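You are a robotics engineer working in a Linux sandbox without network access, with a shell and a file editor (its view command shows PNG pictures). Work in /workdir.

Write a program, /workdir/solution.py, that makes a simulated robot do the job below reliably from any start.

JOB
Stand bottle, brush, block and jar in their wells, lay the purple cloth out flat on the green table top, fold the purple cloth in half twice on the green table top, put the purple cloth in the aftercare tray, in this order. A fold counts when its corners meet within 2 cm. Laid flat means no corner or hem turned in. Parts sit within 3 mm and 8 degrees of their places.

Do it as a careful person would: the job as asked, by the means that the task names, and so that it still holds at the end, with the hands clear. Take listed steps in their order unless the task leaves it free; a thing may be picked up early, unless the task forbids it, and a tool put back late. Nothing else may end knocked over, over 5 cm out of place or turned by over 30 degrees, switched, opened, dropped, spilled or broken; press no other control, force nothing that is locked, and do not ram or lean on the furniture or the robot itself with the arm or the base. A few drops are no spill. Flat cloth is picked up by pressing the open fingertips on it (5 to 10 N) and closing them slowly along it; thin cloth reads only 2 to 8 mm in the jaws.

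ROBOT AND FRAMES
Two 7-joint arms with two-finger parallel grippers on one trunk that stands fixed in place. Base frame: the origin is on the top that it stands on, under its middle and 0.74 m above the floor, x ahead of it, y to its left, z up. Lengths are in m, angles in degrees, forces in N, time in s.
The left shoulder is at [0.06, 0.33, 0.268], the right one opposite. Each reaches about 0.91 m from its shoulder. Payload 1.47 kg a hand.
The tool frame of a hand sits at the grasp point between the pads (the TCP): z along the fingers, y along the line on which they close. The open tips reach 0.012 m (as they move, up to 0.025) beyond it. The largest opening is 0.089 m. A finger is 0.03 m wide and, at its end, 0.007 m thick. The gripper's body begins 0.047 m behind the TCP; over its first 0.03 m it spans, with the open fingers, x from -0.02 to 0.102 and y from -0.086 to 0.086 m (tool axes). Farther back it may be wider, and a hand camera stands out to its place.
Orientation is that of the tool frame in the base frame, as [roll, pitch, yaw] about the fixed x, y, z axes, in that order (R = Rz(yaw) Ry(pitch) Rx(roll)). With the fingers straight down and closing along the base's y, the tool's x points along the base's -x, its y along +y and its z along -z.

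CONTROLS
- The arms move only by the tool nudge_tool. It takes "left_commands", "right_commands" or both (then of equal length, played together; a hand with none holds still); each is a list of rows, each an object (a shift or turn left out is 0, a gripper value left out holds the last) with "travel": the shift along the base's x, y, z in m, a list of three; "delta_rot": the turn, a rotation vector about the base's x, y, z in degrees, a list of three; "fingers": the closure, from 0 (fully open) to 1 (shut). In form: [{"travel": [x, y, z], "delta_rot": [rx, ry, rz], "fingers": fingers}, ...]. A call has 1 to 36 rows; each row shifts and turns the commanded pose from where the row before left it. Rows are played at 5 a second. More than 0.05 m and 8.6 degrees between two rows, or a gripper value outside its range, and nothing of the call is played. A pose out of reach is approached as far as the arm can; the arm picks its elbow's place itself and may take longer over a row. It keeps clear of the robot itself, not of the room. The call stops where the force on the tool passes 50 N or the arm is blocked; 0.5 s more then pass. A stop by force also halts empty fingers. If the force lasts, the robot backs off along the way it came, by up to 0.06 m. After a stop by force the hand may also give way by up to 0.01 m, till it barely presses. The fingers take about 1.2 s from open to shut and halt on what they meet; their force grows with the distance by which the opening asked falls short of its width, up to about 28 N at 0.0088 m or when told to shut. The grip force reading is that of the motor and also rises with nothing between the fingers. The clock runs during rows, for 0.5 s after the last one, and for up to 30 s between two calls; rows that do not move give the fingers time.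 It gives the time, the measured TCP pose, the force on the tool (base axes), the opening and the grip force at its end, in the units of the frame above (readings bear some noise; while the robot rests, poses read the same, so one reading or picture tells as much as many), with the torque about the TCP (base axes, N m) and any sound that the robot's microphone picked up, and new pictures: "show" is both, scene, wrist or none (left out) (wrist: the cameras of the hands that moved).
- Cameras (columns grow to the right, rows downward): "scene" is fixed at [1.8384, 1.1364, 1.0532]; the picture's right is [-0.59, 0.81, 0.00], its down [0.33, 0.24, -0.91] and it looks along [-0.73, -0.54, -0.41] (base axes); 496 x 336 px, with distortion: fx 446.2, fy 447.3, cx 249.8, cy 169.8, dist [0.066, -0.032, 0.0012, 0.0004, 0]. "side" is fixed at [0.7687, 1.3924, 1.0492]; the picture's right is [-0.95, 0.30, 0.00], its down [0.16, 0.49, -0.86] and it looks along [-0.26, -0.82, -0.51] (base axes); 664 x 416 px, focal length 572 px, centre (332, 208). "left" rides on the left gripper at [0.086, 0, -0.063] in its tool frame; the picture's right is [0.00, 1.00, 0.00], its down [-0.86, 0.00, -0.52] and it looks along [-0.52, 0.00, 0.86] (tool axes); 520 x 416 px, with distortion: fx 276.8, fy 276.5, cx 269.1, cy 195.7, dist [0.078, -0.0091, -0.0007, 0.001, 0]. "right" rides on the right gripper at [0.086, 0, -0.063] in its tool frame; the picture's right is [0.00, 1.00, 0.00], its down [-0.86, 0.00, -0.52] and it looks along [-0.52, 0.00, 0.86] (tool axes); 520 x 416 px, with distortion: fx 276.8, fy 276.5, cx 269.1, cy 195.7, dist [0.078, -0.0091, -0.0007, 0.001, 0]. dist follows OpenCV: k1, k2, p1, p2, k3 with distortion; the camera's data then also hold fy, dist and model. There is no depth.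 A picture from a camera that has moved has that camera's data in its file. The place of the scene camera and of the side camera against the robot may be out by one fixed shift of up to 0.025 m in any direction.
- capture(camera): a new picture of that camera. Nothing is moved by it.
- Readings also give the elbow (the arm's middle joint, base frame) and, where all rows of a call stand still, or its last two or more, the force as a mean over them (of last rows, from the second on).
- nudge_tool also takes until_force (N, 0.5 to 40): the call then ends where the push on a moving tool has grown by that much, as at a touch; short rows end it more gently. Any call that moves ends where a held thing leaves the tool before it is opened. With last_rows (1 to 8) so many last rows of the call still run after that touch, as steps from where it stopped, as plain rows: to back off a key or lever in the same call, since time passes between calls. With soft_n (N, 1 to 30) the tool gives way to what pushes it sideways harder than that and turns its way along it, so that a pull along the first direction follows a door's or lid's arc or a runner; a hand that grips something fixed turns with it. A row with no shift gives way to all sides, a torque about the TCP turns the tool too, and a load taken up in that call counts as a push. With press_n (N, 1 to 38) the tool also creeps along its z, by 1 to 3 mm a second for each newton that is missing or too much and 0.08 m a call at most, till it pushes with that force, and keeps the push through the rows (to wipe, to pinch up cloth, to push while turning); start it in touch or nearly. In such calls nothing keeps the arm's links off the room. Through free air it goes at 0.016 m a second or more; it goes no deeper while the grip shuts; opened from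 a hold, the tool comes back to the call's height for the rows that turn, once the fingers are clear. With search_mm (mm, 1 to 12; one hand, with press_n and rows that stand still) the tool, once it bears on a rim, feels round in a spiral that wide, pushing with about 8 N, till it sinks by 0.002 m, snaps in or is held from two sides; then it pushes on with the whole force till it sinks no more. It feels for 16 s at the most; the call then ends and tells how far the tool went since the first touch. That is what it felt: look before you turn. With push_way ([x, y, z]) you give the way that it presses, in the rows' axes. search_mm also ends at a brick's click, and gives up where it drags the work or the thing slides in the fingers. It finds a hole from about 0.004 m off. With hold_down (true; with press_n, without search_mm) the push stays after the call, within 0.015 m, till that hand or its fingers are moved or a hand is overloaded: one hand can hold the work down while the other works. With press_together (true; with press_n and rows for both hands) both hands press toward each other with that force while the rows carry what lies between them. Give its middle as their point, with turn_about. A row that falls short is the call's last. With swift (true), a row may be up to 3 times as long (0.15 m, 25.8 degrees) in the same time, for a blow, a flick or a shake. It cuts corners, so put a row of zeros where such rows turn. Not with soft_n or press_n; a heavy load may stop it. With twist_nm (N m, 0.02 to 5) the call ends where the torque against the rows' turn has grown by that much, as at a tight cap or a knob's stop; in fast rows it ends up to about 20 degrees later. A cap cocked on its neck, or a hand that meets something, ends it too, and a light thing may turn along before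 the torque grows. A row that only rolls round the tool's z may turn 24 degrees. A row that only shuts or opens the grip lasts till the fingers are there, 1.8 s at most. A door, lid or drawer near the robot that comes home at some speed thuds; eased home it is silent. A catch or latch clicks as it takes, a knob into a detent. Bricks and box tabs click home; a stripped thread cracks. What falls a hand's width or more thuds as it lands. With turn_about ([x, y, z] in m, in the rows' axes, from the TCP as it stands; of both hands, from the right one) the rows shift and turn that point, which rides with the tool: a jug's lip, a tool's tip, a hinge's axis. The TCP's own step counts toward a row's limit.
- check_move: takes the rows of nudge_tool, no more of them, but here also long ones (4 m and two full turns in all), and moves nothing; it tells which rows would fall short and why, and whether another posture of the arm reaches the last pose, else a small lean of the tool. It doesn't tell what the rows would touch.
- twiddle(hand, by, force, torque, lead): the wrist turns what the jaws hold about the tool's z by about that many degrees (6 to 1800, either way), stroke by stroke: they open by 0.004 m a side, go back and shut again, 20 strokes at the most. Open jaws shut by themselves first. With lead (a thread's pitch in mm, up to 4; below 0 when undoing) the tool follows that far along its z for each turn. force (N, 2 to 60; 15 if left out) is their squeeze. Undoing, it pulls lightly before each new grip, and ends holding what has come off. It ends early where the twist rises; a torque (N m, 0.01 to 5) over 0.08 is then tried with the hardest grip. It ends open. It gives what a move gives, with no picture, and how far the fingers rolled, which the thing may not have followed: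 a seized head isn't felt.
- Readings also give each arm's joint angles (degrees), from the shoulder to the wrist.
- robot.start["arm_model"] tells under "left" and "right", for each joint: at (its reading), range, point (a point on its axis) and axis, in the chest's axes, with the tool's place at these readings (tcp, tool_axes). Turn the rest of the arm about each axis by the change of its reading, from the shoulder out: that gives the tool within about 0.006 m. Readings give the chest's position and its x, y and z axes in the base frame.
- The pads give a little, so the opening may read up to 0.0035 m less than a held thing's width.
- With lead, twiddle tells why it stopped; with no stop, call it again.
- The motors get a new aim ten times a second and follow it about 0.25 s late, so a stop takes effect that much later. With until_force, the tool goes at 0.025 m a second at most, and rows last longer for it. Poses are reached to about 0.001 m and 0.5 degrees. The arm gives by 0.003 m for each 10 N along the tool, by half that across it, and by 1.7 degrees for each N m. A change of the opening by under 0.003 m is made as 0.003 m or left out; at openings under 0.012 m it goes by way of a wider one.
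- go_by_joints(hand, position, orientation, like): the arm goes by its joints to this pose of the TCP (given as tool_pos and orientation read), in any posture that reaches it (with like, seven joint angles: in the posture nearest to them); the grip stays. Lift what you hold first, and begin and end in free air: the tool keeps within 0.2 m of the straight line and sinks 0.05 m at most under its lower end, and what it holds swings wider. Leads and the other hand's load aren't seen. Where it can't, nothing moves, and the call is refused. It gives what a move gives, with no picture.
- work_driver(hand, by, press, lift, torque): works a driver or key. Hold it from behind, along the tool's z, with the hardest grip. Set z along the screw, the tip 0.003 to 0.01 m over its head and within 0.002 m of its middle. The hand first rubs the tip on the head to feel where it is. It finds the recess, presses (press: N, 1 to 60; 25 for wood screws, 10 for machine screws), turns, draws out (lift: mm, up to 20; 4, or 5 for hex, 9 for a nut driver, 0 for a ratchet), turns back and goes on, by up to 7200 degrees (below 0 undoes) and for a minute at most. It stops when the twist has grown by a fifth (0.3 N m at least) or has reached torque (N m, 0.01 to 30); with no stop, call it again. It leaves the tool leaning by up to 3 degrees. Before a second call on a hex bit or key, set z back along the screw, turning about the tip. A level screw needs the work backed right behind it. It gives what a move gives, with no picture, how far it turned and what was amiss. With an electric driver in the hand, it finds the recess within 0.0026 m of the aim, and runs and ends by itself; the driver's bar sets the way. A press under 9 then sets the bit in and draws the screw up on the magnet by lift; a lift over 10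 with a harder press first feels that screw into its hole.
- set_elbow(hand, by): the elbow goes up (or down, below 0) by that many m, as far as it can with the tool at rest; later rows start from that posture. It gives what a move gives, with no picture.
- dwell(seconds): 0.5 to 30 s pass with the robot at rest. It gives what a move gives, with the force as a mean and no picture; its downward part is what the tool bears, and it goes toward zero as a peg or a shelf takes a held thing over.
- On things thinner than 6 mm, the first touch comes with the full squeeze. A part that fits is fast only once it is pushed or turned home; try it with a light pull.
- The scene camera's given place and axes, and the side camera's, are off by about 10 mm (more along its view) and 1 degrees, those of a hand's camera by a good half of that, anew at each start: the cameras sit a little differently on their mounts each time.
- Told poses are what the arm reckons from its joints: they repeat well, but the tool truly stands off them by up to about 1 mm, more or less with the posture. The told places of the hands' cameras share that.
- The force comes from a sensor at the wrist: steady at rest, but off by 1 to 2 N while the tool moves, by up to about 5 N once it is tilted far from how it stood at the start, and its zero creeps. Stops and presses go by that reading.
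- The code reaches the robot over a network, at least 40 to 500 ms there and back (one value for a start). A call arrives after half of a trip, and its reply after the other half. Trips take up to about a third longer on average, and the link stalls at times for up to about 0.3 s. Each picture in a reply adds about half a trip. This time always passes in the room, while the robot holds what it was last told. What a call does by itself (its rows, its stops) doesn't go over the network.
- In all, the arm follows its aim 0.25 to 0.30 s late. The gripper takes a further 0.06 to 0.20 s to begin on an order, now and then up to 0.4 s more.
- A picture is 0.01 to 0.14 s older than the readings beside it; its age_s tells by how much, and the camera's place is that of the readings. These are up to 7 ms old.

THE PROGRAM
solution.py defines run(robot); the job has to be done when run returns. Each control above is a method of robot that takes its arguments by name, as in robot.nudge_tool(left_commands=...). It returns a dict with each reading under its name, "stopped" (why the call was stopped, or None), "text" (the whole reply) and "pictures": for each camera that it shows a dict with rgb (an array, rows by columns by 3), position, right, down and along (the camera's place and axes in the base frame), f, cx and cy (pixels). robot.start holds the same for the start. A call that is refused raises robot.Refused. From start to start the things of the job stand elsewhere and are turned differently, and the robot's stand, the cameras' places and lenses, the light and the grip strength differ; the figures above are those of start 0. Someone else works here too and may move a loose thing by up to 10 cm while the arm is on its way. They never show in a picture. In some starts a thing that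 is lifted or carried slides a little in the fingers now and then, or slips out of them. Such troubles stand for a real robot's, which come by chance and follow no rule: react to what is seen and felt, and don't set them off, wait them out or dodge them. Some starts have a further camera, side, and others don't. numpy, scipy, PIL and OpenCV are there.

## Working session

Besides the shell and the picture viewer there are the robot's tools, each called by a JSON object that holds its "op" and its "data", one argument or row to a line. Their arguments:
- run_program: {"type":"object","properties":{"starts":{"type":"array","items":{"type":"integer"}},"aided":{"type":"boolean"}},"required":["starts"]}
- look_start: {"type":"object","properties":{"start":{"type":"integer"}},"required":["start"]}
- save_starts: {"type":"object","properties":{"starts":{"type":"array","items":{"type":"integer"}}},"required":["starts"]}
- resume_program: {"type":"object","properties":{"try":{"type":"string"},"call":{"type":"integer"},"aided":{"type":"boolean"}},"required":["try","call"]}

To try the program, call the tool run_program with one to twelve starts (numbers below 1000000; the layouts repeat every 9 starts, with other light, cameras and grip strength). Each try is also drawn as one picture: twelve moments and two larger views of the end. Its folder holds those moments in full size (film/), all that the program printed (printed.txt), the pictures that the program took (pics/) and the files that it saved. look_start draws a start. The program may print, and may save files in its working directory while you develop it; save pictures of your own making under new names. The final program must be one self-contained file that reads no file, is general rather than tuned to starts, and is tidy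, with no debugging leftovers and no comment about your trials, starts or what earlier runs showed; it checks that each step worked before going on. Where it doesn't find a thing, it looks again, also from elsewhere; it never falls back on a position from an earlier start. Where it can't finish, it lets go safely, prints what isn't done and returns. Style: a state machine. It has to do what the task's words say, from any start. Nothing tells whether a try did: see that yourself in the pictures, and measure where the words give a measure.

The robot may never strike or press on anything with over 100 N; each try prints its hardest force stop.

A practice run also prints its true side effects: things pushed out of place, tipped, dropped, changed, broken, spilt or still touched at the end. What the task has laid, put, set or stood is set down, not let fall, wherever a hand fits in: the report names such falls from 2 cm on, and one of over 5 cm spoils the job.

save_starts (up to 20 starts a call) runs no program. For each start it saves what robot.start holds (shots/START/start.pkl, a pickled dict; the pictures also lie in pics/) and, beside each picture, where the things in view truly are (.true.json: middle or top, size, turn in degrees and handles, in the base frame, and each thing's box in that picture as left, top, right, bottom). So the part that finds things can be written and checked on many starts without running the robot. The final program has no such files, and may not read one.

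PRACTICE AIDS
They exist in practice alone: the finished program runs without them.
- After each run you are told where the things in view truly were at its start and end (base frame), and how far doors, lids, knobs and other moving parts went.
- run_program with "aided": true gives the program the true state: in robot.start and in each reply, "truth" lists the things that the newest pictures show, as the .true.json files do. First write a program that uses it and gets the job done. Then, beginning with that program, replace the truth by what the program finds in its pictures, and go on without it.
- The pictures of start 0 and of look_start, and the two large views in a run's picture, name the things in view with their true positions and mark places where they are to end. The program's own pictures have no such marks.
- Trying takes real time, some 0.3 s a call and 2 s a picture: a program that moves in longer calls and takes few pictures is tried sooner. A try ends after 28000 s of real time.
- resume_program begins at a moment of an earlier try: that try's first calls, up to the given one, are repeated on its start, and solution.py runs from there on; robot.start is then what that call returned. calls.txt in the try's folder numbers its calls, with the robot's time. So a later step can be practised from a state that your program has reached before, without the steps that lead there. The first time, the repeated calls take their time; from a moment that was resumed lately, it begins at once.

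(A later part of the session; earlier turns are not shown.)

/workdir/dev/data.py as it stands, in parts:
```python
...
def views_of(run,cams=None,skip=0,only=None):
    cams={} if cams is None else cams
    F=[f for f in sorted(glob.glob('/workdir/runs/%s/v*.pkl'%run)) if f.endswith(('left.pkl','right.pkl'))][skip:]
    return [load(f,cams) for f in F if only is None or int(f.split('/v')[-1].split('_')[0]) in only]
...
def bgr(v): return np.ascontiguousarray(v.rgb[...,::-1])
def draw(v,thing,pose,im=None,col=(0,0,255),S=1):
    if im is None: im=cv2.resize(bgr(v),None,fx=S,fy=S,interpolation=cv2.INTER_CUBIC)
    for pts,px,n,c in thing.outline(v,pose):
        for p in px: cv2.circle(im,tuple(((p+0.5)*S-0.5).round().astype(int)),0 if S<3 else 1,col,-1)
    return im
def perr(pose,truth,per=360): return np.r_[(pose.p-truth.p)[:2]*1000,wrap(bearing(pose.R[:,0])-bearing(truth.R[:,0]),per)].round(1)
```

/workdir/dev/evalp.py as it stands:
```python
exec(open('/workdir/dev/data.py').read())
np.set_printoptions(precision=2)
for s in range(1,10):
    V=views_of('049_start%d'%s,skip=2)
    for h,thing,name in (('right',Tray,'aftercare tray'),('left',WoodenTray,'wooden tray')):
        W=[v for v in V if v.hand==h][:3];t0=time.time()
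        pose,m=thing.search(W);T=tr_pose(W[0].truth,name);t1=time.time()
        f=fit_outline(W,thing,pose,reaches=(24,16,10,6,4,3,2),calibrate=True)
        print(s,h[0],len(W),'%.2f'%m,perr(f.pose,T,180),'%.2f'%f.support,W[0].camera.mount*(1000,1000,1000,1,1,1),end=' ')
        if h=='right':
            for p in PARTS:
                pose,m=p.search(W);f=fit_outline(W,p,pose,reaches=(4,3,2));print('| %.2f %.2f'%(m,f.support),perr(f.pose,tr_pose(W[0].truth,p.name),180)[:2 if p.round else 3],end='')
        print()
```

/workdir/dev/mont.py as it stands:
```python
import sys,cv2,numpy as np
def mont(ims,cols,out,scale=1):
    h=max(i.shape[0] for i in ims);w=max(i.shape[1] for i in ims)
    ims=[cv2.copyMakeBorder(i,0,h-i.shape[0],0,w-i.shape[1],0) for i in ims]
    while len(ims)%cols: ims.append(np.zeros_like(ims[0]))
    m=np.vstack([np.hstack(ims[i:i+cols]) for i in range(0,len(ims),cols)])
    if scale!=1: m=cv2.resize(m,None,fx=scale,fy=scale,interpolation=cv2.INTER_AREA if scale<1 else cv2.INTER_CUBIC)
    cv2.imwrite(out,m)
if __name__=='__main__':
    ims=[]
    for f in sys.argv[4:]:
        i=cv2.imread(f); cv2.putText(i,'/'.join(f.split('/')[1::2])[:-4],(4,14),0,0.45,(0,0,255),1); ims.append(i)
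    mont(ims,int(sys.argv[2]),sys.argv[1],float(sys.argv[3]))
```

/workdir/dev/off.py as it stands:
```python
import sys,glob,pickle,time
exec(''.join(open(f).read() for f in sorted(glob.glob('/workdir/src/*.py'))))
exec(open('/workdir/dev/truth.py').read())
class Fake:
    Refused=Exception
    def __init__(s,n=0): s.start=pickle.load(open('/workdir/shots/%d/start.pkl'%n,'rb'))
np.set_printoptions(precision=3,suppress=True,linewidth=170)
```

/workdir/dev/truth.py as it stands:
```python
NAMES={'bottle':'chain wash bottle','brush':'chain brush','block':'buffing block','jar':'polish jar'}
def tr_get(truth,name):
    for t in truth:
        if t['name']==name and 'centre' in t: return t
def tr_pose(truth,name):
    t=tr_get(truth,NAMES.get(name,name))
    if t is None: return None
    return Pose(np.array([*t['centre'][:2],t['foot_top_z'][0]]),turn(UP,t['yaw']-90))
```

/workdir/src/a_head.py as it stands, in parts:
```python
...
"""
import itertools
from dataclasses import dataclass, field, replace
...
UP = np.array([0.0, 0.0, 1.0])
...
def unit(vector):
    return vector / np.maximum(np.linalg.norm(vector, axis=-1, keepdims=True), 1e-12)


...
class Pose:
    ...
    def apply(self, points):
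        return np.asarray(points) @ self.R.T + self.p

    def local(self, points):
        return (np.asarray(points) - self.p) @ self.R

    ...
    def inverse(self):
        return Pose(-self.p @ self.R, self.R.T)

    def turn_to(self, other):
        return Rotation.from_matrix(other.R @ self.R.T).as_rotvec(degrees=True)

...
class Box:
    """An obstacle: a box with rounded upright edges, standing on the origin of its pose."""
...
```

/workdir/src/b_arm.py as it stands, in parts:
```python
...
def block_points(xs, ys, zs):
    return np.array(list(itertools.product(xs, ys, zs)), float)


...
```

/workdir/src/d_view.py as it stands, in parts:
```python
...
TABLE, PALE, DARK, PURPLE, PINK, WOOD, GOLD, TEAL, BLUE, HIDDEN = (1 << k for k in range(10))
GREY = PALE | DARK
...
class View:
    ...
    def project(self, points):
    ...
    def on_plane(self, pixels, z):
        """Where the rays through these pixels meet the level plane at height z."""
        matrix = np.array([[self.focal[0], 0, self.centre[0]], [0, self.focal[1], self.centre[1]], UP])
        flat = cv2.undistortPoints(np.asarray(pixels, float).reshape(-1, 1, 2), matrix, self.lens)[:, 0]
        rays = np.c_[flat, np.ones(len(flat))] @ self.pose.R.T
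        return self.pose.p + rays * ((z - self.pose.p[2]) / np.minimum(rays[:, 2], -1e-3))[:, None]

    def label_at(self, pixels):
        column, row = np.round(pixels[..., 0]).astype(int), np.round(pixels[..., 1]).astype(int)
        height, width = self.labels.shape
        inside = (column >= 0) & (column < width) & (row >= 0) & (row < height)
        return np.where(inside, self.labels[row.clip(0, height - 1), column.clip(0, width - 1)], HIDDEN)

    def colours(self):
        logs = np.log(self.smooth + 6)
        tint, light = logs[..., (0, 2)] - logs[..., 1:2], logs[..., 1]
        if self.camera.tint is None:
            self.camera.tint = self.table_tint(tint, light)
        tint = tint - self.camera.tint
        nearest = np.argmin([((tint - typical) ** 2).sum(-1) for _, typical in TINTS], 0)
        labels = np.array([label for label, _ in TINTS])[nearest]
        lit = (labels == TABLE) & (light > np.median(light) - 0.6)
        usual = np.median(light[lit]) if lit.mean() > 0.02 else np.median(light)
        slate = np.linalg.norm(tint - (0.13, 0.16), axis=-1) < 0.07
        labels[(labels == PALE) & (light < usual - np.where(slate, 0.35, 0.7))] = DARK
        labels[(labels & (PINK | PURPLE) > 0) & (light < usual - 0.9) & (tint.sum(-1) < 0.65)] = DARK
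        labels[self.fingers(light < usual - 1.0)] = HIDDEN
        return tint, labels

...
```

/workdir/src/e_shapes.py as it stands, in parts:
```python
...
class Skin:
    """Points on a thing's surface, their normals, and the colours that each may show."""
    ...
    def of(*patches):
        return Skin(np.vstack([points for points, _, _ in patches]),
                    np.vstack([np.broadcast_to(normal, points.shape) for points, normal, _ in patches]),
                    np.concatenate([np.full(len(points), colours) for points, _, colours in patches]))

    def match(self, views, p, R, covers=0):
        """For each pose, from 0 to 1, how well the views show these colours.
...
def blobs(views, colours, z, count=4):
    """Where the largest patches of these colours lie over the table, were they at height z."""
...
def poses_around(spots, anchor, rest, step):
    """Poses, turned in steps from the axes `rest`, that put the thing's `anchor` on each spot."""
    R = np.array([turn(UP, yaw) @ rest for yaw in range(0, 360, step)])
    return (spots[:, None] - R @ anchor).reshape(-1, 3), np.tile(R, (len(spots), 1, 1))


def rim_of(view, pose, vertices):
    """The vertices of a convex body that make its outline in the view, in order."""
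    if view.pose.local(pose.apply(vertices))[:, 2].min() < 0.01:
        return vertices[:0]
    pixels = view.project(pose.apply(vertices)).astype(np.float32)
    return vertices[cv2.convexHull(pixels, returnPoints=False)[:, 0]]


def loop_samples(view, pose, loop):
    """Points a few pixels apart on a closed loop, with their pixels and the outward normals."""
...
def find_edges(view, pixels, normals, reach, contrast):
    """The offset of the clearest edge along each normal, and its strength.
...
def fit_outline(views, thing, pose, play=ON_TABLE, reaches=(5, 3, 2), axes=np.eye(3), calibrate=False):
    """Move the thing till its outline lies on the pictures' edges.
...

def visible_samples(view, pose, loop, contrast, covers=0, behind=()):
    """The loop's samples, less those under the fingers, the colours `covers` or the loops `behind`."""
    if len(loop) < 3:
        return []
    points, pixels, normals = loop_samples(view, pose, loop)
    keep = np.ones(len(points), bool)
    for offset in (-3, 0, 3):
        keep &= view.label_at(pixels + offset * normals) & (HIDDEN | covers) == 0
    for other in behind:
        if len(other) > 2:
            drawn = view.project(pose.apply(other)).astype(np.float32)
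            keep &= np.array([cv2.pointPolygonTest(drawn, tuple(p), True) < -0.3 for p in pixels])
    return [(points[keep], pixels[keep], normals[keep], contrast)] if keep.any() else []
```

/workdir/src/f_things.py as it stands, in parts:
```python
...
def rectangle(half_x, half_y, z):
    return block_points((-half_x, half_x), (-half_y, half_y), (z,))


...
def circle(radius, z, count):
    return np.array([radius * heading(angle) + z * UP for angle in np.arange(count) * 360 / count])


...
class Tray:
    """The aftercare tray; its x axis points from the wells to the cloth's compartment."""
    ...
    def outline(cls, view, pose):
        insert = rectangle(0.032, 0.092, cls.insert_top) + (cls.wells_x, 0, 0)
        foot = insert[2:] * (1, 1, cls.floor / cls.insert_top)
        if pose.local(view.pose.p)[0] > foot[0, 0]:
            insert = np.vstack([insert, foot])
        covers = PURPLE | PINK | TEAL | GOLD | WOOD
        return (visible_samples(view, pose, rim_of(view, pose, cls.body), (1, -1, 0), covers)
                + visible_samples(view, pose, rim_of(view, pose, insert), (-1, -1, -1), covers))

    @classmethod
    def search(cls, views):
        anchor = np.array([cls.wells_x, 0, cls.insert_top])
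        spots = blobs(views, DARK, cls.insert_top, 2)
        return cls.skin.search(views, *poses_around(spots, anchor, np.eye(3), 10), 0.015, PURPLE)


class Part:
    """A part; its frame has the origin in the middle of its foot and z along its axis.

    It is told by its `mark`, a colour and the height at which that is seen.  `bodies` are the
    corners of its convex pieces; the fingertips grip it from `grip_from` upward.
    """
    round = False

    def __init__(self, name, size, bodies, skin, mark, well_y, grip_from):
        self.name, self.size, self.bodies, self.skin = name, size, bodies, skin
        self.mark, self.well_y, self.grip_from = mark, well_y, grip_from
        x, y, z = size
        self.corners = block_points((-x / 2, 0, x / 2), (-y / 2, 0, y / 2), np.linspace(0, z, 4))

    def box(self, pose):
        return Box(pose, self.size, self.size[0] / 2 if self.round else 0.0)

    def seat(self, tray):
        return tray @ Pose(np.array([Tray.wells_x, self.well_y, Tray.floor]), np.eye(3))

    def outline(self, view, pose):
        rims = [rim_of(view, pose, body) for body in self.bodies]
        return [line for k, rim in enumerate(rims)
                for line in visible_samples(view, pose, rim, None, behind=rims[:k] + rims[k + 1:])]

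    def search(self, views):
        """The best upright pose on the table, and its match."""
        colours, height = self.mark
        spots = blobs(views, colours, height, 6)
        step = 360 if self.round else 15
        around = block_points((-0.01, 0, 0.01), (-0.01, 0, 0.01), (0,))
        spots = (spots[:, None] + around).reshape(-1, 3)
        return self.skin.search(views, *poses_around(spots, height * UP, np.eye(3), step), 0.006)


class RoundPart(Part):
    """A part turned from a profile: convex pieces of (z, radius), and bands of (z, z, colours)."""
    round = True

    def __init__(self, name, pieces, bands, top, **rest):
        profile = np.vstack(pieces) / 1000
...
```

View /workdir/tmp/a.png

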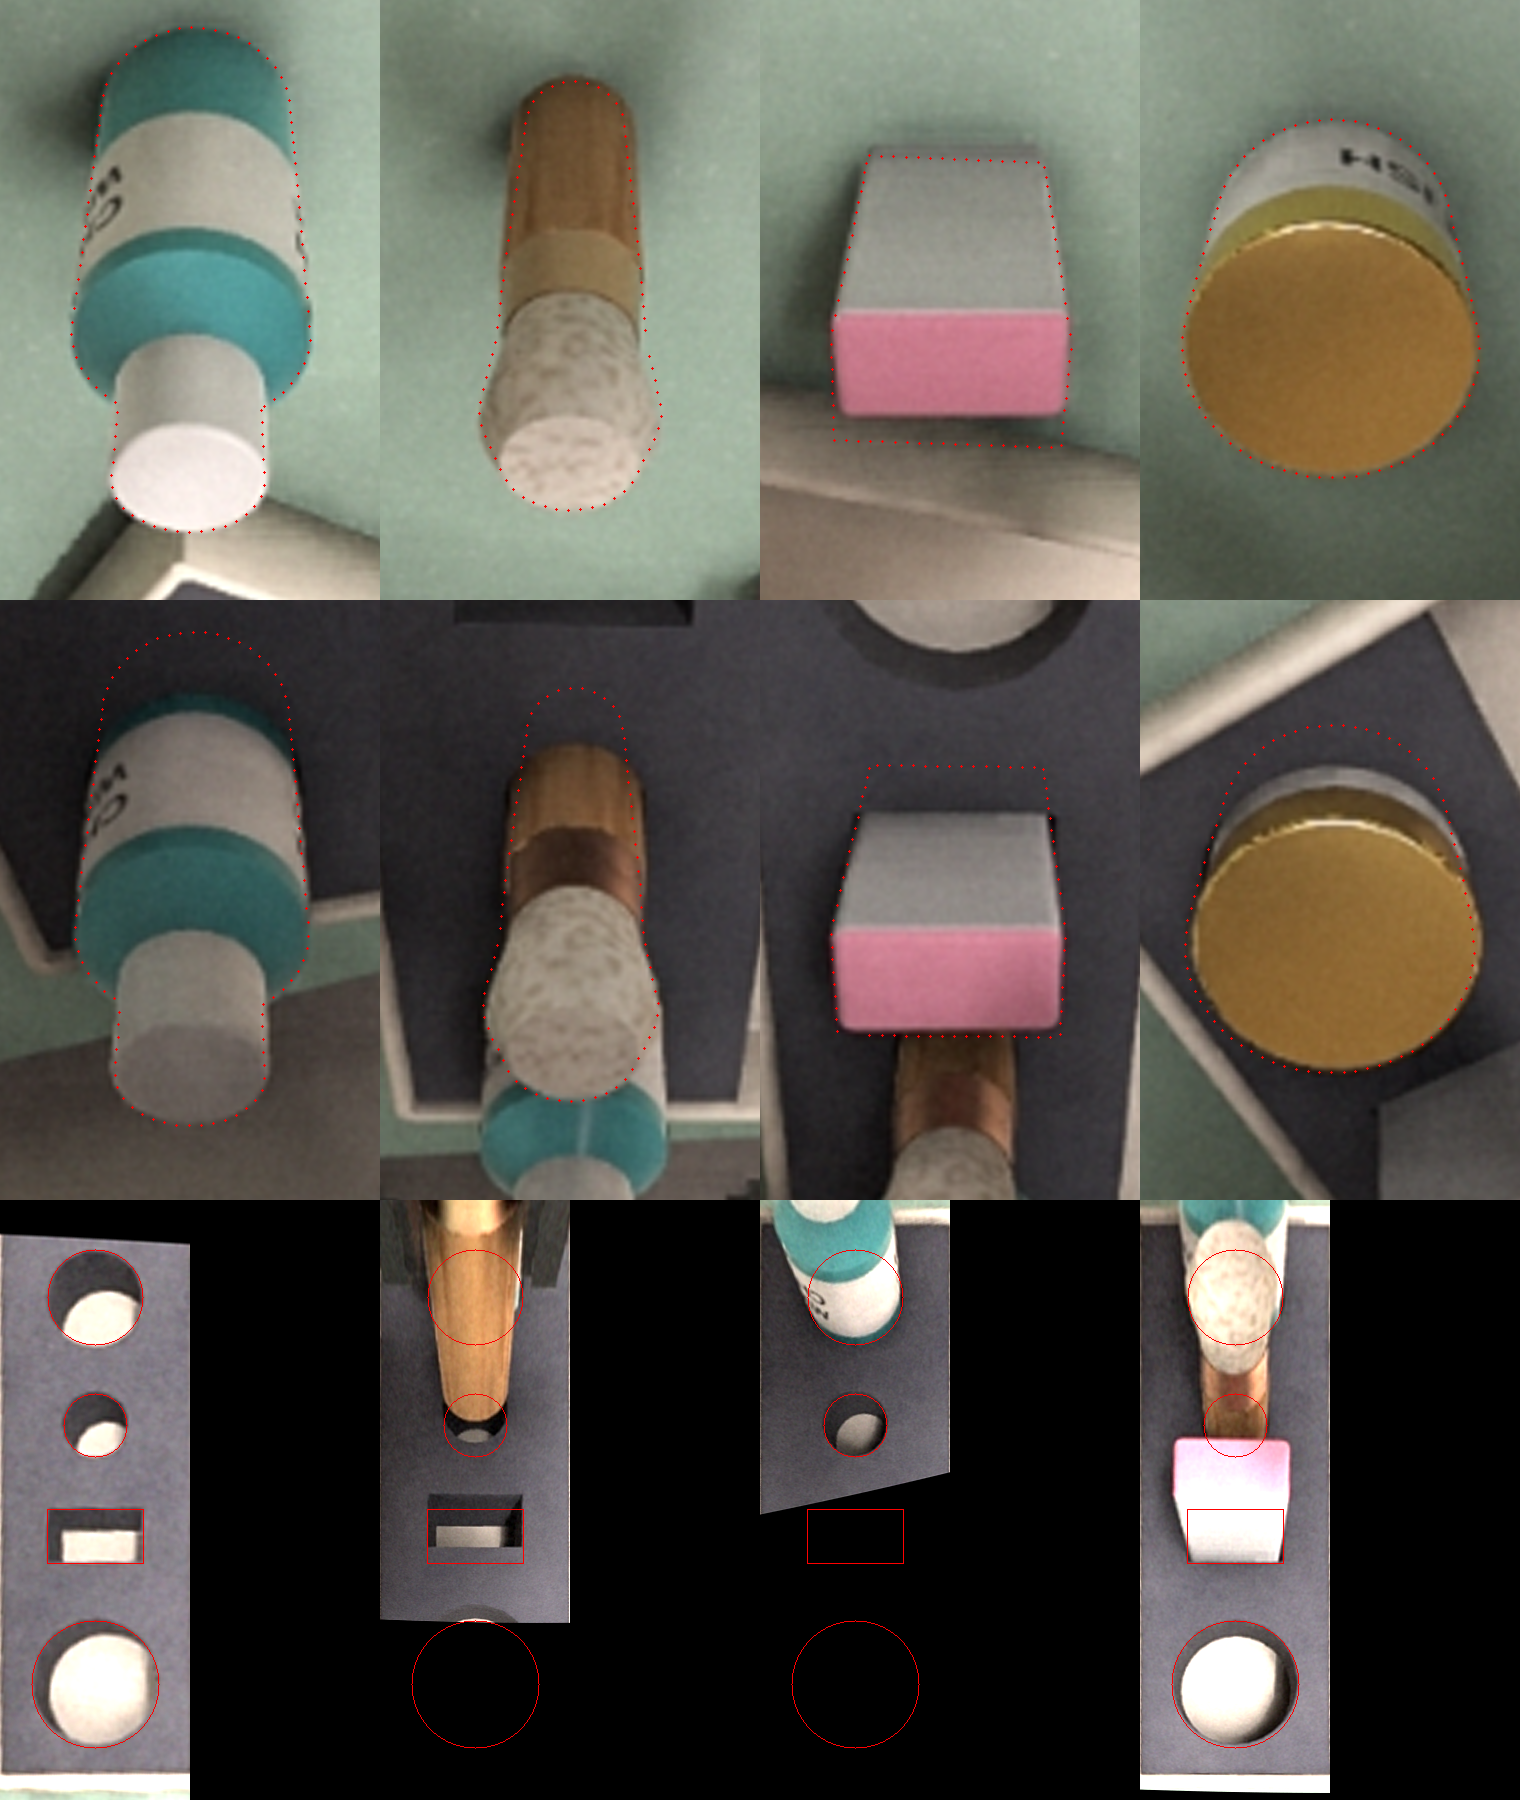

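```bash
cd /workdir && python3 - <<'P'
p='/workdir/src/e_shapes.py';s=open(p).read()
a=s.index('def visible_samples')
s=s[:a]+'''def visible_samples(view, pose, loop, contrast, covers=0, outside=(), inside=()):
    """The loop's samples, less those under the fingers or the colours `covers`.

    Only samples that appear outside, or inside, the other loops given are kept.
    """
    if len(loop) < 3:
        return []
    points, pixels, normals = loop_samples(view, pose, loop)
    keep = np.ones(len(points), bool)
    for offset in (-3, 0, 3):
        keep &= view.label_at(pixels + offset * normals) & (HIDDEN | covers) == 0
    for others, side in ((outside, -1), (inside, 1)):
        for other in filter(len, others):
            drawn = view.project(pose.apply(other)).astype(np.float32)
            keep &= side * np.array([cv2.pointPolygonTest(drawn, tuple(p), True) for p in pixels]) > 0.8
    return [(points[keep], pixels[keep], normals[keep], contrast)] if keep.any() else []


'''
open(p,'w').write(s)
p='/workdir/src/d_view.py';s=open(p).read()
s=s.replace('''    def colours(self):''','''    def without(self, bodies):
        """This view with the convex bodies, each given by points, counted as hiding what is behind."""
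        hidden = np.zeros(self.labels.shape, np.uint8)
        for points in bodies:
            points = points[self.pose.local(points)[:, 2] > 0.01]
            if len(points):
                cv2.fillConvexPoly(hidden, cv2.convexHull(self.project(points).astype(np.int32)), 1)
        view = copy.copy(self)
        view.labels = np.where(cv2.dilate(hidden, np.ones((5, 5))) > 0, HIDDEN, self.labels)
        return view

    def colours(self):''')
open(p,'w').write(s)
p='/workdir/src/a_head.py';s=open(p).read()
s=s.replace("import itertools","import copy\nimport itertools");open(p,'w').write(s)
p='/workdir/src/f_things.py';s=open(p).read()
s=s.replace('''        covers = PURPLE | PINK | TEAL | GOLD | WOOD
        return (visible_samples(view, pose, rim_of(view, pose, cls.body), (1, -1, 0), covers)
                + visible_samples(view, pose, rim_of(view, pose, insert), (-1, -1, -1), covers))
''','''        covers = PURPLE | PINK | TEAL | GOLD | WOOD
        samples = (visible_samples(view, pose, rim_of(view, pose, cls.body), (1, -1, 0), covers)
                   + visible_samples(view, pose, rim_of(view, pose, insert), (-1, -1, -1), covers))
        for part in PARTS:
            mouth, bottom = (rim_of(view, pose, part.well + (cls.wells_x, part.well_y, z))
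                             for z in (cls.insert_top, cls.floor))
            samples += visible_samples(view, pose, mouth, (1, 1, 1), covers, inside=[bottom])
            samples += visible_samples(view, pose, mouth, (-1, -1, -1), covers, outside=[bottom])
        return samples
''')
a=s.index('class Part:')
s=s[:a]+'''class Part:
    """A part; its frame has the origin in the middle of its foot and z along its axis.

    It is told by its `mark`, a colour and the height at which that is seen.  The fingertips
    grip it from `grip_from` upward.  `well` is the outline of its well.
    """

    def __init__(self, name, size, skin, well, mark, well_y, grip_from):
        self.name, self.size, self.skin, self.well = name, size, skin, well
        self.mark, self.well_y, self.grip_from = mark, well_y, grip_from
        x, y, z = size
        self.corners = block_points((-x / 2, 0, x / 2), (-y / 2, 0, y / 2), np.linspace(0, z, 4))

    def seat(self, tray):
        return tray @ Pose(np.array([Tray.wells_x, self.well_y, Tray.floor]), np.eye(3))

    def search(self, views):
        """The best upright pose on the table, and its match."""
        colours, height = self.mark
        around = block_points((-0.01, 0, 0.01), (-0.01, 0, 0.01), (0,))
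        spots = (blobs(views, colours, height, 6)[:, None] + around).reshape(-1, 3)
        poses = poses_around(spots, height * UP, np.eye(3), 360 if self.round else 15)
        return self.skin.search(views, *poses, 0.006)


class RoundPart(Part):
    """A turned part, from convex `pieces` of (z, radius) and `bands` of (z, z, slope, colours), in mm."""
    round = True

    def __init__(self, name, pieces, bands, top, well_radius, **rest):
        self.bodies = [np.vstack([circle(r / 1000, z / 1000, 40) for z, r in piece]) for piece in pieces]
        profile = np.vstack(pieces) / 1000
        height, radius = profile.max(0)
        patches = [(circle(0.6 * profile[-1, 1], height, 8), UP, top)]
        patches += [(circle(np.interp(z / 1000, *profile.T), z / 1000, 10), circle(1, slope, 10), colours)
                    for *ends, slope, colours in bands for z in ends]
        super().__init__(name, (2 * radius, 2 * radius, height), Skin.of(*patches),
                         circle(well_radius / 1000, 0, 40), **rest)

    def box(self, pose):
        return Box(pose, self.size, self.size[0] / 2)

    def outline(self, view, pose):
        rims = [rim_of(view, pose, body) for body in self.bodies]
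        return [line for k, rim in enumerate(rims)
                for line in visible_samples(view, pose, rim, None, outside=rims[:k] + rims[k + 1:])]


class Block(Part):
    """The buffing block: pink all round, but for its two broad grey faces."""
    round = False

    def __init__(self, name, **rest):
        xs, ys, zs = (-0.01, 0, 0.01), (-0.004, 0.004), (0.01, 0.03, 0.05)
        ends = [(block_points(xs, ys, (z,)), side * UP, PINK) for z, side in ((0.06, 1), (0, -1))]
        sides = [(block_points((0.015 * side,), ys, zs), (side, 0, 0), PINK) for side in (-1, 1)]
        faces = [(block_points(xs, (0.008 * side,), zs), (0, side, 0), GREY) for side in (-1, 1)]
        super().__init__(name, (0.03, 0.016, 0.06), Skin.of(*ends, *sides, *faces),
                         rectangle(0.016, 0.009, 0), **rest)

    def box(self, pose):
        return Box(pose, self.size)

    def outline(self, view, pose):
        eye, body = pose.local(view.pose.p), block_points((-0.015, 0.015), (-0.0074, 0.0074), (0, 0.06))
        rims = [rim_of(view, pose, body[body[:, axis] == end]) for axis, end, side in
                ((0, -0.015, -1), (0, 0.015, 1), (2, 0, -1), (2, 0.06, 1)) if side * (eye[axis] - end) > 0.02]
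        return [line for k, rim in enumerate(rims)
                for line in visible_samples(view, pose, rim, (1, -1, 0), outside=rims[:k] + rims[k + 1:])]


PARTS = (
    RoundPart("bottle", [[(0, 14), (2, 15), (55, 15), (61, 9)], [(61, 8.8), (79, 8.8)]],
              [(4, 12, 0, TEAL), (26, 44, 0, GREY), (54, 58, 0.7, TEAL), (66, 75, 0, GREY)], GREY, 16.1,
              mark=(TEAL, 0.05), well_y=-0.0677, grip_from=0.031),
    RoundPart("brush", [[(0, 8.5), (2, 9.4), (38, 9.9), (52, 9.2)], [(52, 9), (68, 10.8), (76, 8)]],
              [(6, 36, 0, WOOD), (60, 70, 0, GREY)], GREY, 10.8,
              mark=(WOOD, 0.03), well_y=-0.0252, grip_from=0.036),
    Block("block", mark=(PINK, 0.055), well_y=0.012, grip_from=0.031),
    RoundPart("jar", [[(0, 20), (30, 20.4), (42, 20.4)]],
              [(8, 22, 0, GREY), (34, 39, 0.3, GOLD | WOOD)], GOLD | WOOD | PALE, 21.2,
              mark=(GOLD | WOOD, 0.04), well_y=0.0615, grip_from=0.0275),
)


'''
open(p,'w').write(s)
P
python3 dev/evalp.py | grep " r "
cat > tmp/w.py <<'P'
exec(open('/workdir/dev/data.py').read())
np.set_printoptions(precision=2)
V=[v for v in views_of('005_start0') if v.hand=='right'];W=V[:4]
pose,m=Tray.search(W);tray=fit_outline(W,Tray,pose,reaches=(24,16,10,6,4,3,2),calibrate=True).pose
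ims=[];done=[]
for p in PARTS:
    v=[v for v in V if v.tag=='hover '+p.name][0];pose,m=p.search([v]);f=fit_outline([v],p,pose,reaches=(6,4,3,2));print(p.name,'%.2f %.2f'%(m,f.support),perr(f.pose,tr_pose(v.truth,p.name),180))
    g=[v for v in V if v.tag=='grip '+p.name][0];held=g.tool.inverse()@f.pose
    for tag in ('grip','lift','above'):
        v=[v for v in V if v.tag==tag+' '+p.name][0]
        f=fit_outline([v],p,v.tool@held,(0.004,0.001,0.005,1,6,1),(10,6,4,3,2),v.tool.R);r=v.tool.inverse()@f.pose
        print('  ',tag,'%.2f'%f.support,f.count,(r.p-held.p)*1000,held.turn_to(r),'true',(tr_get(v.truth,NAMES[p.name])['centre']-f.pose.apply((0,0,p.size[2]/2)))*1000, '%.2f'%p.skin.match([v],f.pose.p[None],f.pose.R[None])[0])
    w=v.without([f.pose.apply(p.corners)]+[q.seat(tray).apply(q.corners) for q in done])
    t=fit_outline([w],Tray,tray,reaches=(8,5,3,2));print('   tray',perr(t.pose,tray),'%.2f'%t.support,t.count,'foot-well',(f.pose.p-p.seat(t.pose).p)*1000)
    ims.append(draw(w,Tray,t.pose,draw(v,p,f.pose,S=3),(0,255,255),S=3)[:1050,330:1250]);done.append(p)
mont(ims,2,'tmp/a.png',0.75)
# well residuals
for p in PARTS:
    A=[];b=[]
    for v in V:
        if v.tag.split()[0] not in('survey','hover','after'): continue
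        k=PARTS.index(p);idx=[i for i,q in enumerate(PARTS) if v.tag.endswith(q.name)];n=(idx[0]+v.tag.startswith('after')) if idx else 0
        w=v.without([q.seat(tray).apply(q.corners) for q in PARTS[:n]]);t=fit_outline([w],Tray,tray,reaches=(8,5,3,2)).pose
        for pts,px,nr,c in Tray.outline(w,t)[2:]:
            if abs(pts[:,1].mean()-p.well_y)>0.021 or np.abs(pts[:,0]+.092).max()>0.023 or np.abs(pts[:,1]-p.well_y).max()>0.023: continue
            off,st=find_edges(w,px,nr,3,c);ok=st>0.06
            d=t.local(w.on_plane(px+off[:,None]*nr,.0258))-pts;o=unit(t.local(w.on_plane(px+nr,.0258))-pts)
            rad=unit((pts-(-.092,p.well_y,.0258)));
            if not p.round: q=pts-(-.092,p.well_y,0);rad=np.where((np.abs(q[:,:1])>0.0159),np.sign(q)*(1,0,0),np.sign(q)*(0,1,0))
            A+=list(np.c_[rad[:,:2],np.ones(len(rad))][ok]);b+=list(np.sum(d*rad,1)[ok]*1000)
    print(p.name,len(b),optimize.least_squares(lambda x:np.array(A)@x-b,np.zeros(3),loss='cauchy',f_scale=0.3).x)
P
python3 tmp/w.py
```

```text
1 r 3 0.97 [-0.6  0.3  0.4] 0.97 [-0.93 -2.51 -3.18 -0.1  -0.03 -0.48] | 0.76 0.85 [-0.3 -0.3]| 0.95 0.95 [0.3 0.5]| 0.77 0.68 [-0.6 -0.4 -0.1]| 0.77 0.81 [0.2 0.3]
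2 r 3 0.88 [0.5 0.8 0.2] 0.97 [ 0.65 -2.09  4.68  0.6  -0.63  0.13] | 0.75 0.91 [0.8 0.1]| 0.94 0.91 [0.2 0.2]| 0.69 0.80 [ 1.  -1.6 -0. ]| 0.69 0.85 [ 0.1 -0.3]
3 r 1 0.97 [-1.2  0.6 -0.1] 0.95 [ 3.26  2.38  0.74  0.02  0.72 -0.1 ] | 0.67 0.68 [-1.   0.9]| 0.81 0.92 [-1.   0.7]| 0.43 0.82 [-1.8  0.  -1.5]| 0.75 0.92 [-2.   0.4]
4 r 3 0.97 [1.2 0.3 0.5] 0.96 [-4.83 -5.37 11.2  -0.73  0.62  0.07] | 0.86 0.90 [ 0.5 -0.1]| 0.95 0.94 [ 0.9 -0.8]| 0.90 0.91 [-0.1 -0.5  1.1]| 0.85 0.87 [ 0.1 -0.2]
5 r 3 0.97 [ 0.1  0.2 -0.2] 0.97 [ 1.23 -5.04  3.01 -0.12  0.1   0.01] | 0.85 0.89 [ 0.2 -0.1]| 0.95 0.91 [0.5 0.2]| 0.75 0.79 [-0.4 -0.7  1.4]| 0.81 0.82 [-0.  -0.1]
6 r 3 0.78 [-0.1 -0.9 -0.4] 0.96 [ -6.8   -0.77 -13.76   0.1   -0.6   -0.48] | 0.80 0.91 [-0.3 -0.5]| 0.83 0.89 [ 0.3 -0.7]| 0.90 0.79 [-0.8 -1.2  1.9]| 0.83 0.85 [-0.5 -0.5]
7 r 3 0.92 [0.2 0.8 0. ] 0.93 [ 1.23 -1.9  -3.03 -0.39  0.31 -0.55] | 0.83 0.83 [-0.9  0.7]| 0.95 0.95 [-0.1  0.1]| 0.91 0.84 [-0.8 -0.1 -0.5]| 0.88 0.85 [-0.8  0.3]
8 r 3 0.93 [-0.6  0.4  0.4] 0.95 [  4.15  -2.08 -11.14   0.19  -0.72   0.1 ] | 0.86 0.92 [-0.   0.7]| 0.94 0.91 [0.7 0.3]| 0.66 0.89 [-0.4 -0.4  1.1]| 0.84 0.87 [-0.1 -1. ]
9 r 3 0.94 [-0.7  0.4 -0.3] 0.96 [ 0.42 -0.4  10.49 -0.23  0.5   0.56] | 0.85 0.88 [-0.2  0.3]| 0.95 0.92 [0.3 0.1]| 0.78 0.84 [-0.3 -0.1  1.5]| 0.86 0.89 [-0.1 -0.9]
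bottle 0.95 0.92 [ -0.5   0.8 -18.7]
   grip 0.96 94 [-0.45 -0.66  0.64] [0.65 0.22 0.93] true [0.54 0.05 1.  ] 0.70
   lift 0.97 95 [-1.19 -0.6   2.61] [ 0.3   0.92 -0.63] true [-0.43  1.12  2.42] 0.81
   above 0.98 96 [-0.35 -0.49  0.84] [ 0.14  0.35 -0.51] true [-0.32 -0.02  0.52] 0.74
   tray [-0.1  0.5 -0.3] 0.89 178 foot-well [ 0.38 -1.01 26.98]
brush 0.88 0.89 [ 0.   1.  -1.3]
   grip 0.93 61 [ 0.69 -0.06 -1.33] [-0.29 -3.12 -0.04] true [ 1.02 -3.94 -1.05] 0.87
   lift 0.97 66 [ 0.34 -0.26 -1.2 ] [ 0.16 -3.42  0.09] true [ 1.31 -3.68 -1.01] 0.86
   above 1.00 60 [ 1.04 -0.28 -3.13] [ 0.37 -7.63  0.01] true [-0.76 -7.6  -2.72] 0.87
   tray [ 0.6 -2.2 -0.7] 0.83 228 foot-well [ 0.42  3.04 31.06]
block 0.89 0.68 [-0.   1.9 -0.2]
   grip 1.00 24 [ 0.03  0.   -0.17] [ 0.19 -0.47 -0.02] true [-0.05 -2.15 -0.16] 0.76
   lift 1.00 26 [0.06 0.   0.09] [-0.02 -0.2   0.02] true [ 0.04 -1.71  0.39] 0.81
   above 0.97 39 [-0.08  0.   -1.36] [ 0.2  -1.75  0.09] true [-1.27 -2.39 -1.24] 0.87
   tray [ 0.7 -1.7 -0.6] 0.73 233 foot-well [ 0.16  2.54 29.26]
jar 0.83 0.97 [ 0.5 -0.5 36.9]
   grip 0.95 81 [-1.05 -1.01  1.59] [ 0.15  1.27 -0.06] true [1.16 1.26 1.6 ] 0.87
   lift 0.98 83 [-0.99 -1.03  1.36] [ 0.43  0.02 -0.02] true [0.72 0.78 1.36] 0.86
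   above 0.99 69 [-0.49 -0.95  1.55] [ 0.65  3.64 -0.43] true [0.43 1.65 1.69] 0.87
   tray [-0.5 -1.1 -0.5] 0.63 117 foot-well [ 0.36 -0.06 26.35]
bottle 99 [ 0.07  0.72 -0.28]
brush 107 [ 0.06  0.14 -0.01]
block 190 [ 0.03  0.07 -0.14]
jar 258 [ 0.04 -0.05 -0.22]
```

View /workdir/tmp/a.png

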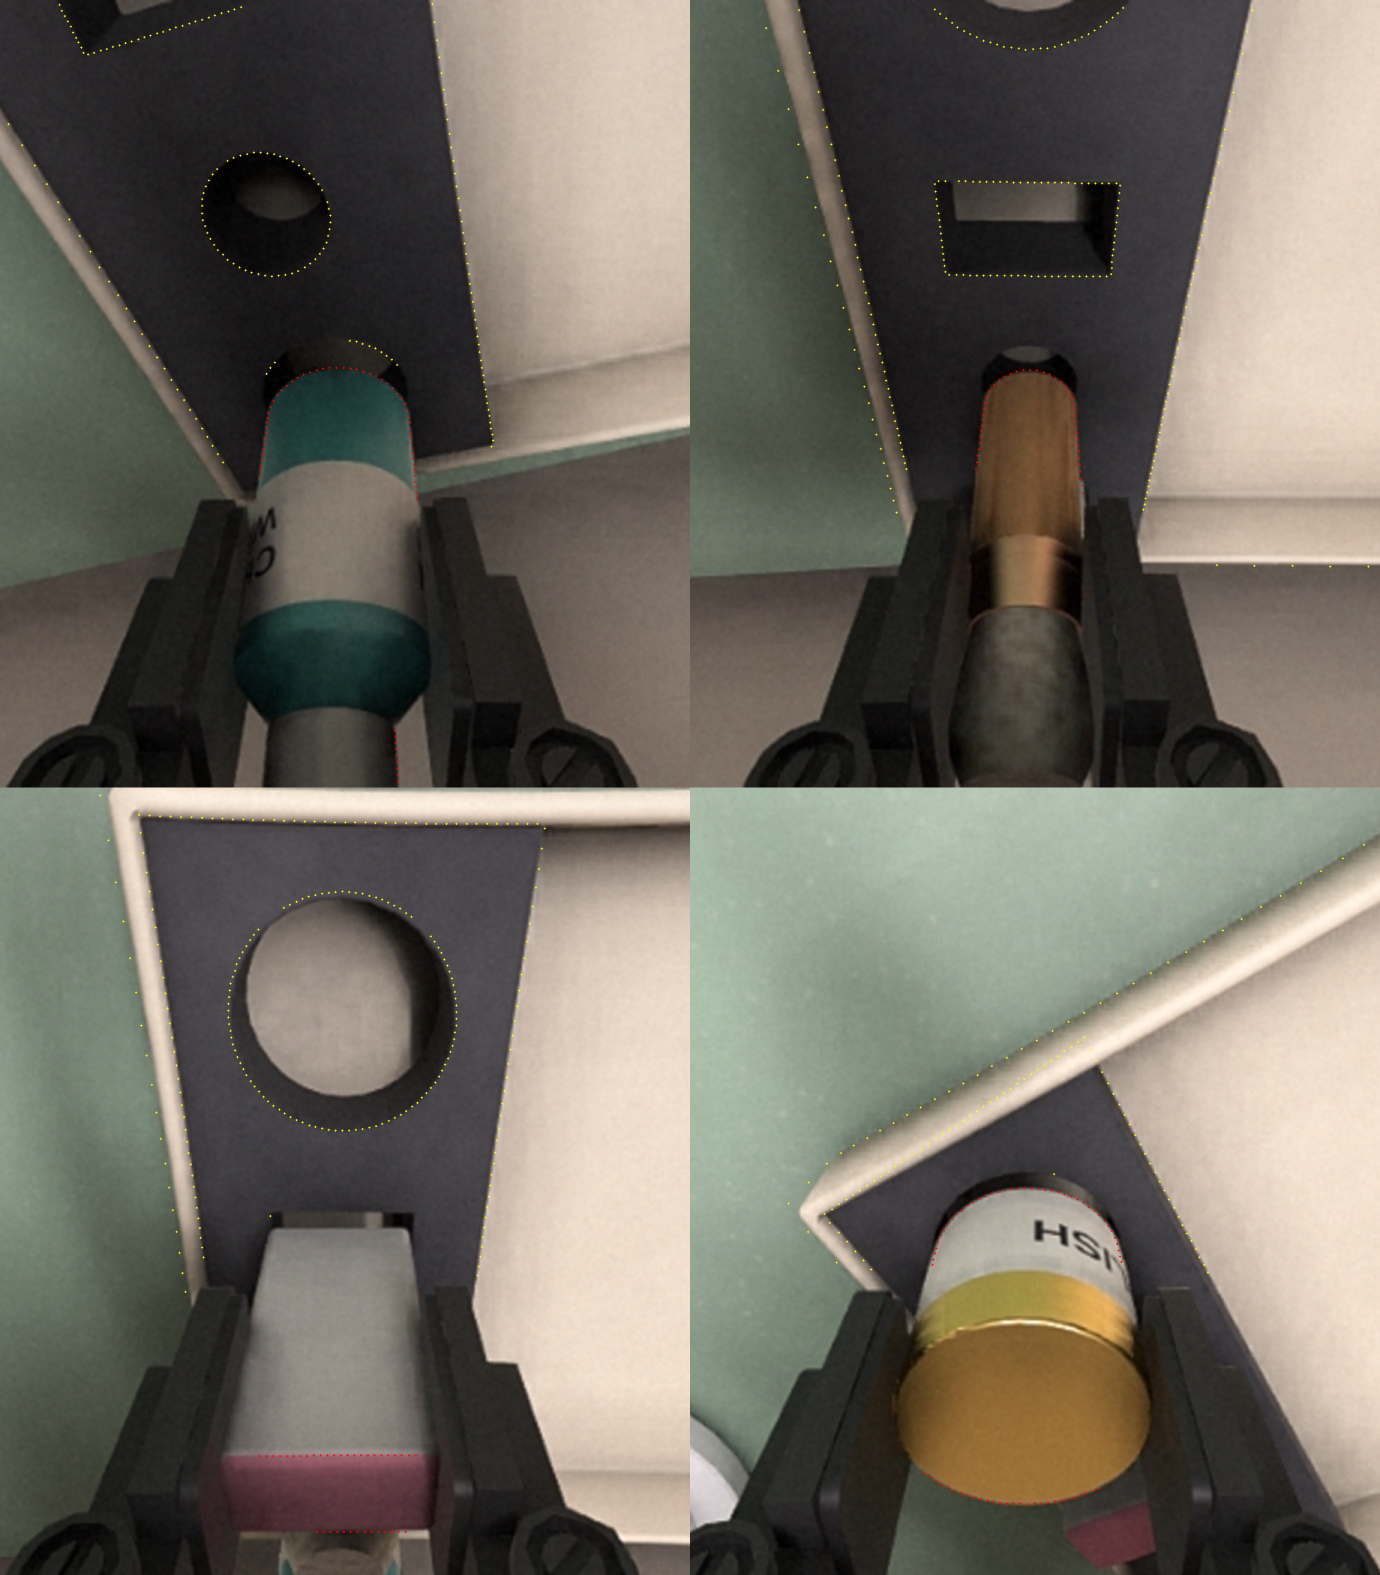

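```bash
cd /workdir && cat > tmp/w.py <<'P'
exec(open('/workdir/dev/data.py').read())
ims=[];p=PARTS[2]
def one(v,T):
    S=max(3,int(np.linalg.norm(v.pose.p-T.p)*36));c=v.project(T.apply((0,0,.04)));r=150/S
    im=cv2.warpAffine(bgr(v),np.array([[S,0,150-S*c[0]],[0,S,150-S*c[1]]]),(300,300),flags=cv2.INTER_CUBIC)
    for q in v.project(T.apply(block_points((-.015,.015),(-.008,.008),(0,.06)))): cv2.circle(im,tuple(((q-c)*S+150).round().astype(int)),2,(255,0,0),-1)
    ims.append(im)
for run,sk in (('005_start0',0),('049_start2',2),('049_start6',2)):
    V=[v for v in views_of(run,skip=sk) if v.hand=='right'];W=V[:4]
    pose,m=Tray.search(W);fit_outline(W,Tray,pose,reaches=(24,16,10,6,4,3,2),calibrate=True)
    T=tr_pose(W[0].truth,'block')
    for v in W+[v for v in V if v.tag in('hover block','hover brush','hover bottle')]: one(v,T)
mont(ims,5,'tmp/a.png',1)
P
python3 tmp/w.py
```

```text
(no output)
```

View /workdir/tmp/a.png

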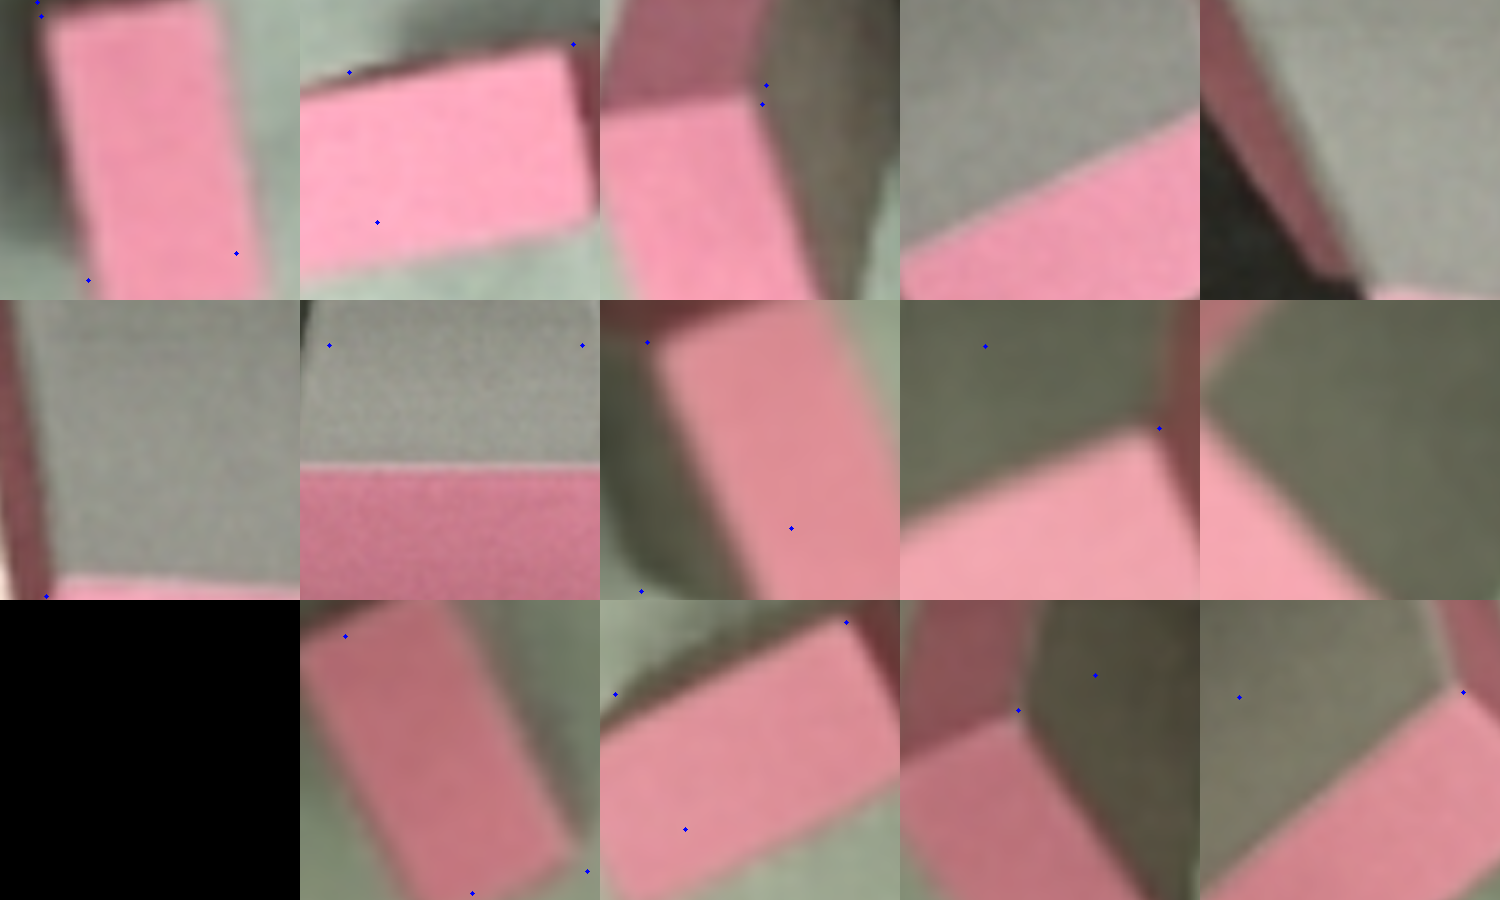

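```bash
cd /workdir && cat > tmp/w.py <<'P'
exec(open('/workdir/dev/data.py').read())
p=PARTS[2];D=[]
for run,sk in [('005_start0',0)]+[('049_start%d'%s,2) for s in (1,2,4,5,6,7,8,9)]:
    V=[v for v in views_of(run,skip=sk) if v.hand=='right'];W=V[:4]
    pose,m=Tray.search(W);fit_outline(W,Tray,pose,reaches=(24,16,10,6,4,3,2),calibrate=True)
    D.append((W+[v for v in V if v.tag in('hover block','hover brush','hover bottle')],tr_pose(W[0].truth,'block')))
class B:
    def __init__(s,a,b,h): s.a,s.b,s.h=a,b,h
    def outline(s,view,pose):
        eye, body = pose.local(view.pose.p), block_points((-s.a, s.a), (-s.b, s.b), (0, s.h))
        rims = [rim_of(view, pose, body[body[:, axis] == end]) for axis, end, side in ((0, -s.a, -1), (0, s.a, 1), (2, s.h, 1)) if side * (eye[axis] - end) > 0.02]
        return [line for k, rim in enumerate(rims) for line in visible_samples(view, pose, rim, (1, -1, 0), outside=rims[:k] + rims[k + 1:])]
for a,b,h in itertools.product((.0145,.015),(.0064,.0069,.0074),(.058,.059,.06)):
    F=[(fit_outline(W,B(a,b,h),T,reaches=(4,3,2)),T) for W,T in D]
    print(a,b,h,'%.3f'%np.mean([f.support for f,T in F]),np.array([T.local(f.pose.p)[1]*1000 for f,T in F]).round(1))
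P
python3 tmp/w.py
```

```text
0.0145 0.0064 0.058 0.640 [ 1.7 -0.8 -1.9 -1.1 -2.  -1.7 -1.7  1.2  1.8]
0.0145 0.0064 0.059 0.605 [ 2.2 -0.6 -0.7 -0.7 -1.3 -1.1 -1.6  1.3  1.7]
0.0145 0.0064 0.06 0.631 [-0.1 -0.2  0.5 -0.3 -0.7 -0.4 -1.4  1.   1.1]
0.0145 0.0069 0.058 0.685 [ 1.1 -0.3 -1.5 -0.5 -1.4 -0.2 -1.1  0.5  1. ]
0.0145 0.0069 0.059 0.661 [-0.  -0.  -0.9 -0.1 -0.9 -0.5 -1.  -1.2  0.9]
0.0145 0.0069 0.06 0.714 [ 0.2  0.1 -0.   0.2 -0.3 -0.2 -0.7  0.   0.6]
0.0145 0.0074 0.058 0.785 [ 0.3  0.3 -0.9  0.1 -0.7 -0.5 -0.5 -0.6  0.3]
0.0145 0.0074 0.059 0.785 [ 0.3  0.3 -1.   0.4 -0.3 -0.3 -0.3 -0.5  0.3]
0.0145 0.0074 0.06 0.754 [ 0.5  0.4 -0.7  0.5 -0.2 -0.1 -0.3 -0.2  0.5]
0.015 0.0064 0.058 0.660 [ 1.7 -0.9 -2.2 -1.1 -1.9 -1.7 -1.7  1.2  1.7]
0.015 0.0064 0.059 0.630 [ 2.2 -0.6 -2.7 -0.7 -1.3 -1.2 -1.6  1.2  1.7]
0.015 0.0064 0.06 0.620 [ 0.2 -0.4 -3.1 -0.2 -0.7 -0.6 -1.5  0.8  0.7]
0.015 0.0069 0.058 0.696 [ 1.1 -0.4 -1.7 -0.6 -1.4 -0.5 -1.1  0.5  0.9]
0.015 0.0069 0.059 0.690 [ 0.9 -0.  -2.2 -0.2 -0.8 -0.4 -0.9  0.6  0.6]
0.015 0.0069 0.06 0.707 [ 0.4  0.  -2.5  0.3 -0.3 -0.1 -0.7 -0.1  0.5]
0.015 0.0074 0.058 0.805 [ 0.4  0.2 -1.   0.5 -0.5 -0.4 -0.4 -0.6  0.2]
0.015 0.0074 0.059 0.775 [ 0.4  0.3 -1.6  0.5 -0.3 -0.2 -0.3 -0.2  0.3]
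0.015 0.0074 0.06 0.730 [ 0.6  0.4 -1.9  0.5 -0.1 -0.  -0.3 -0.1  0.4]
```

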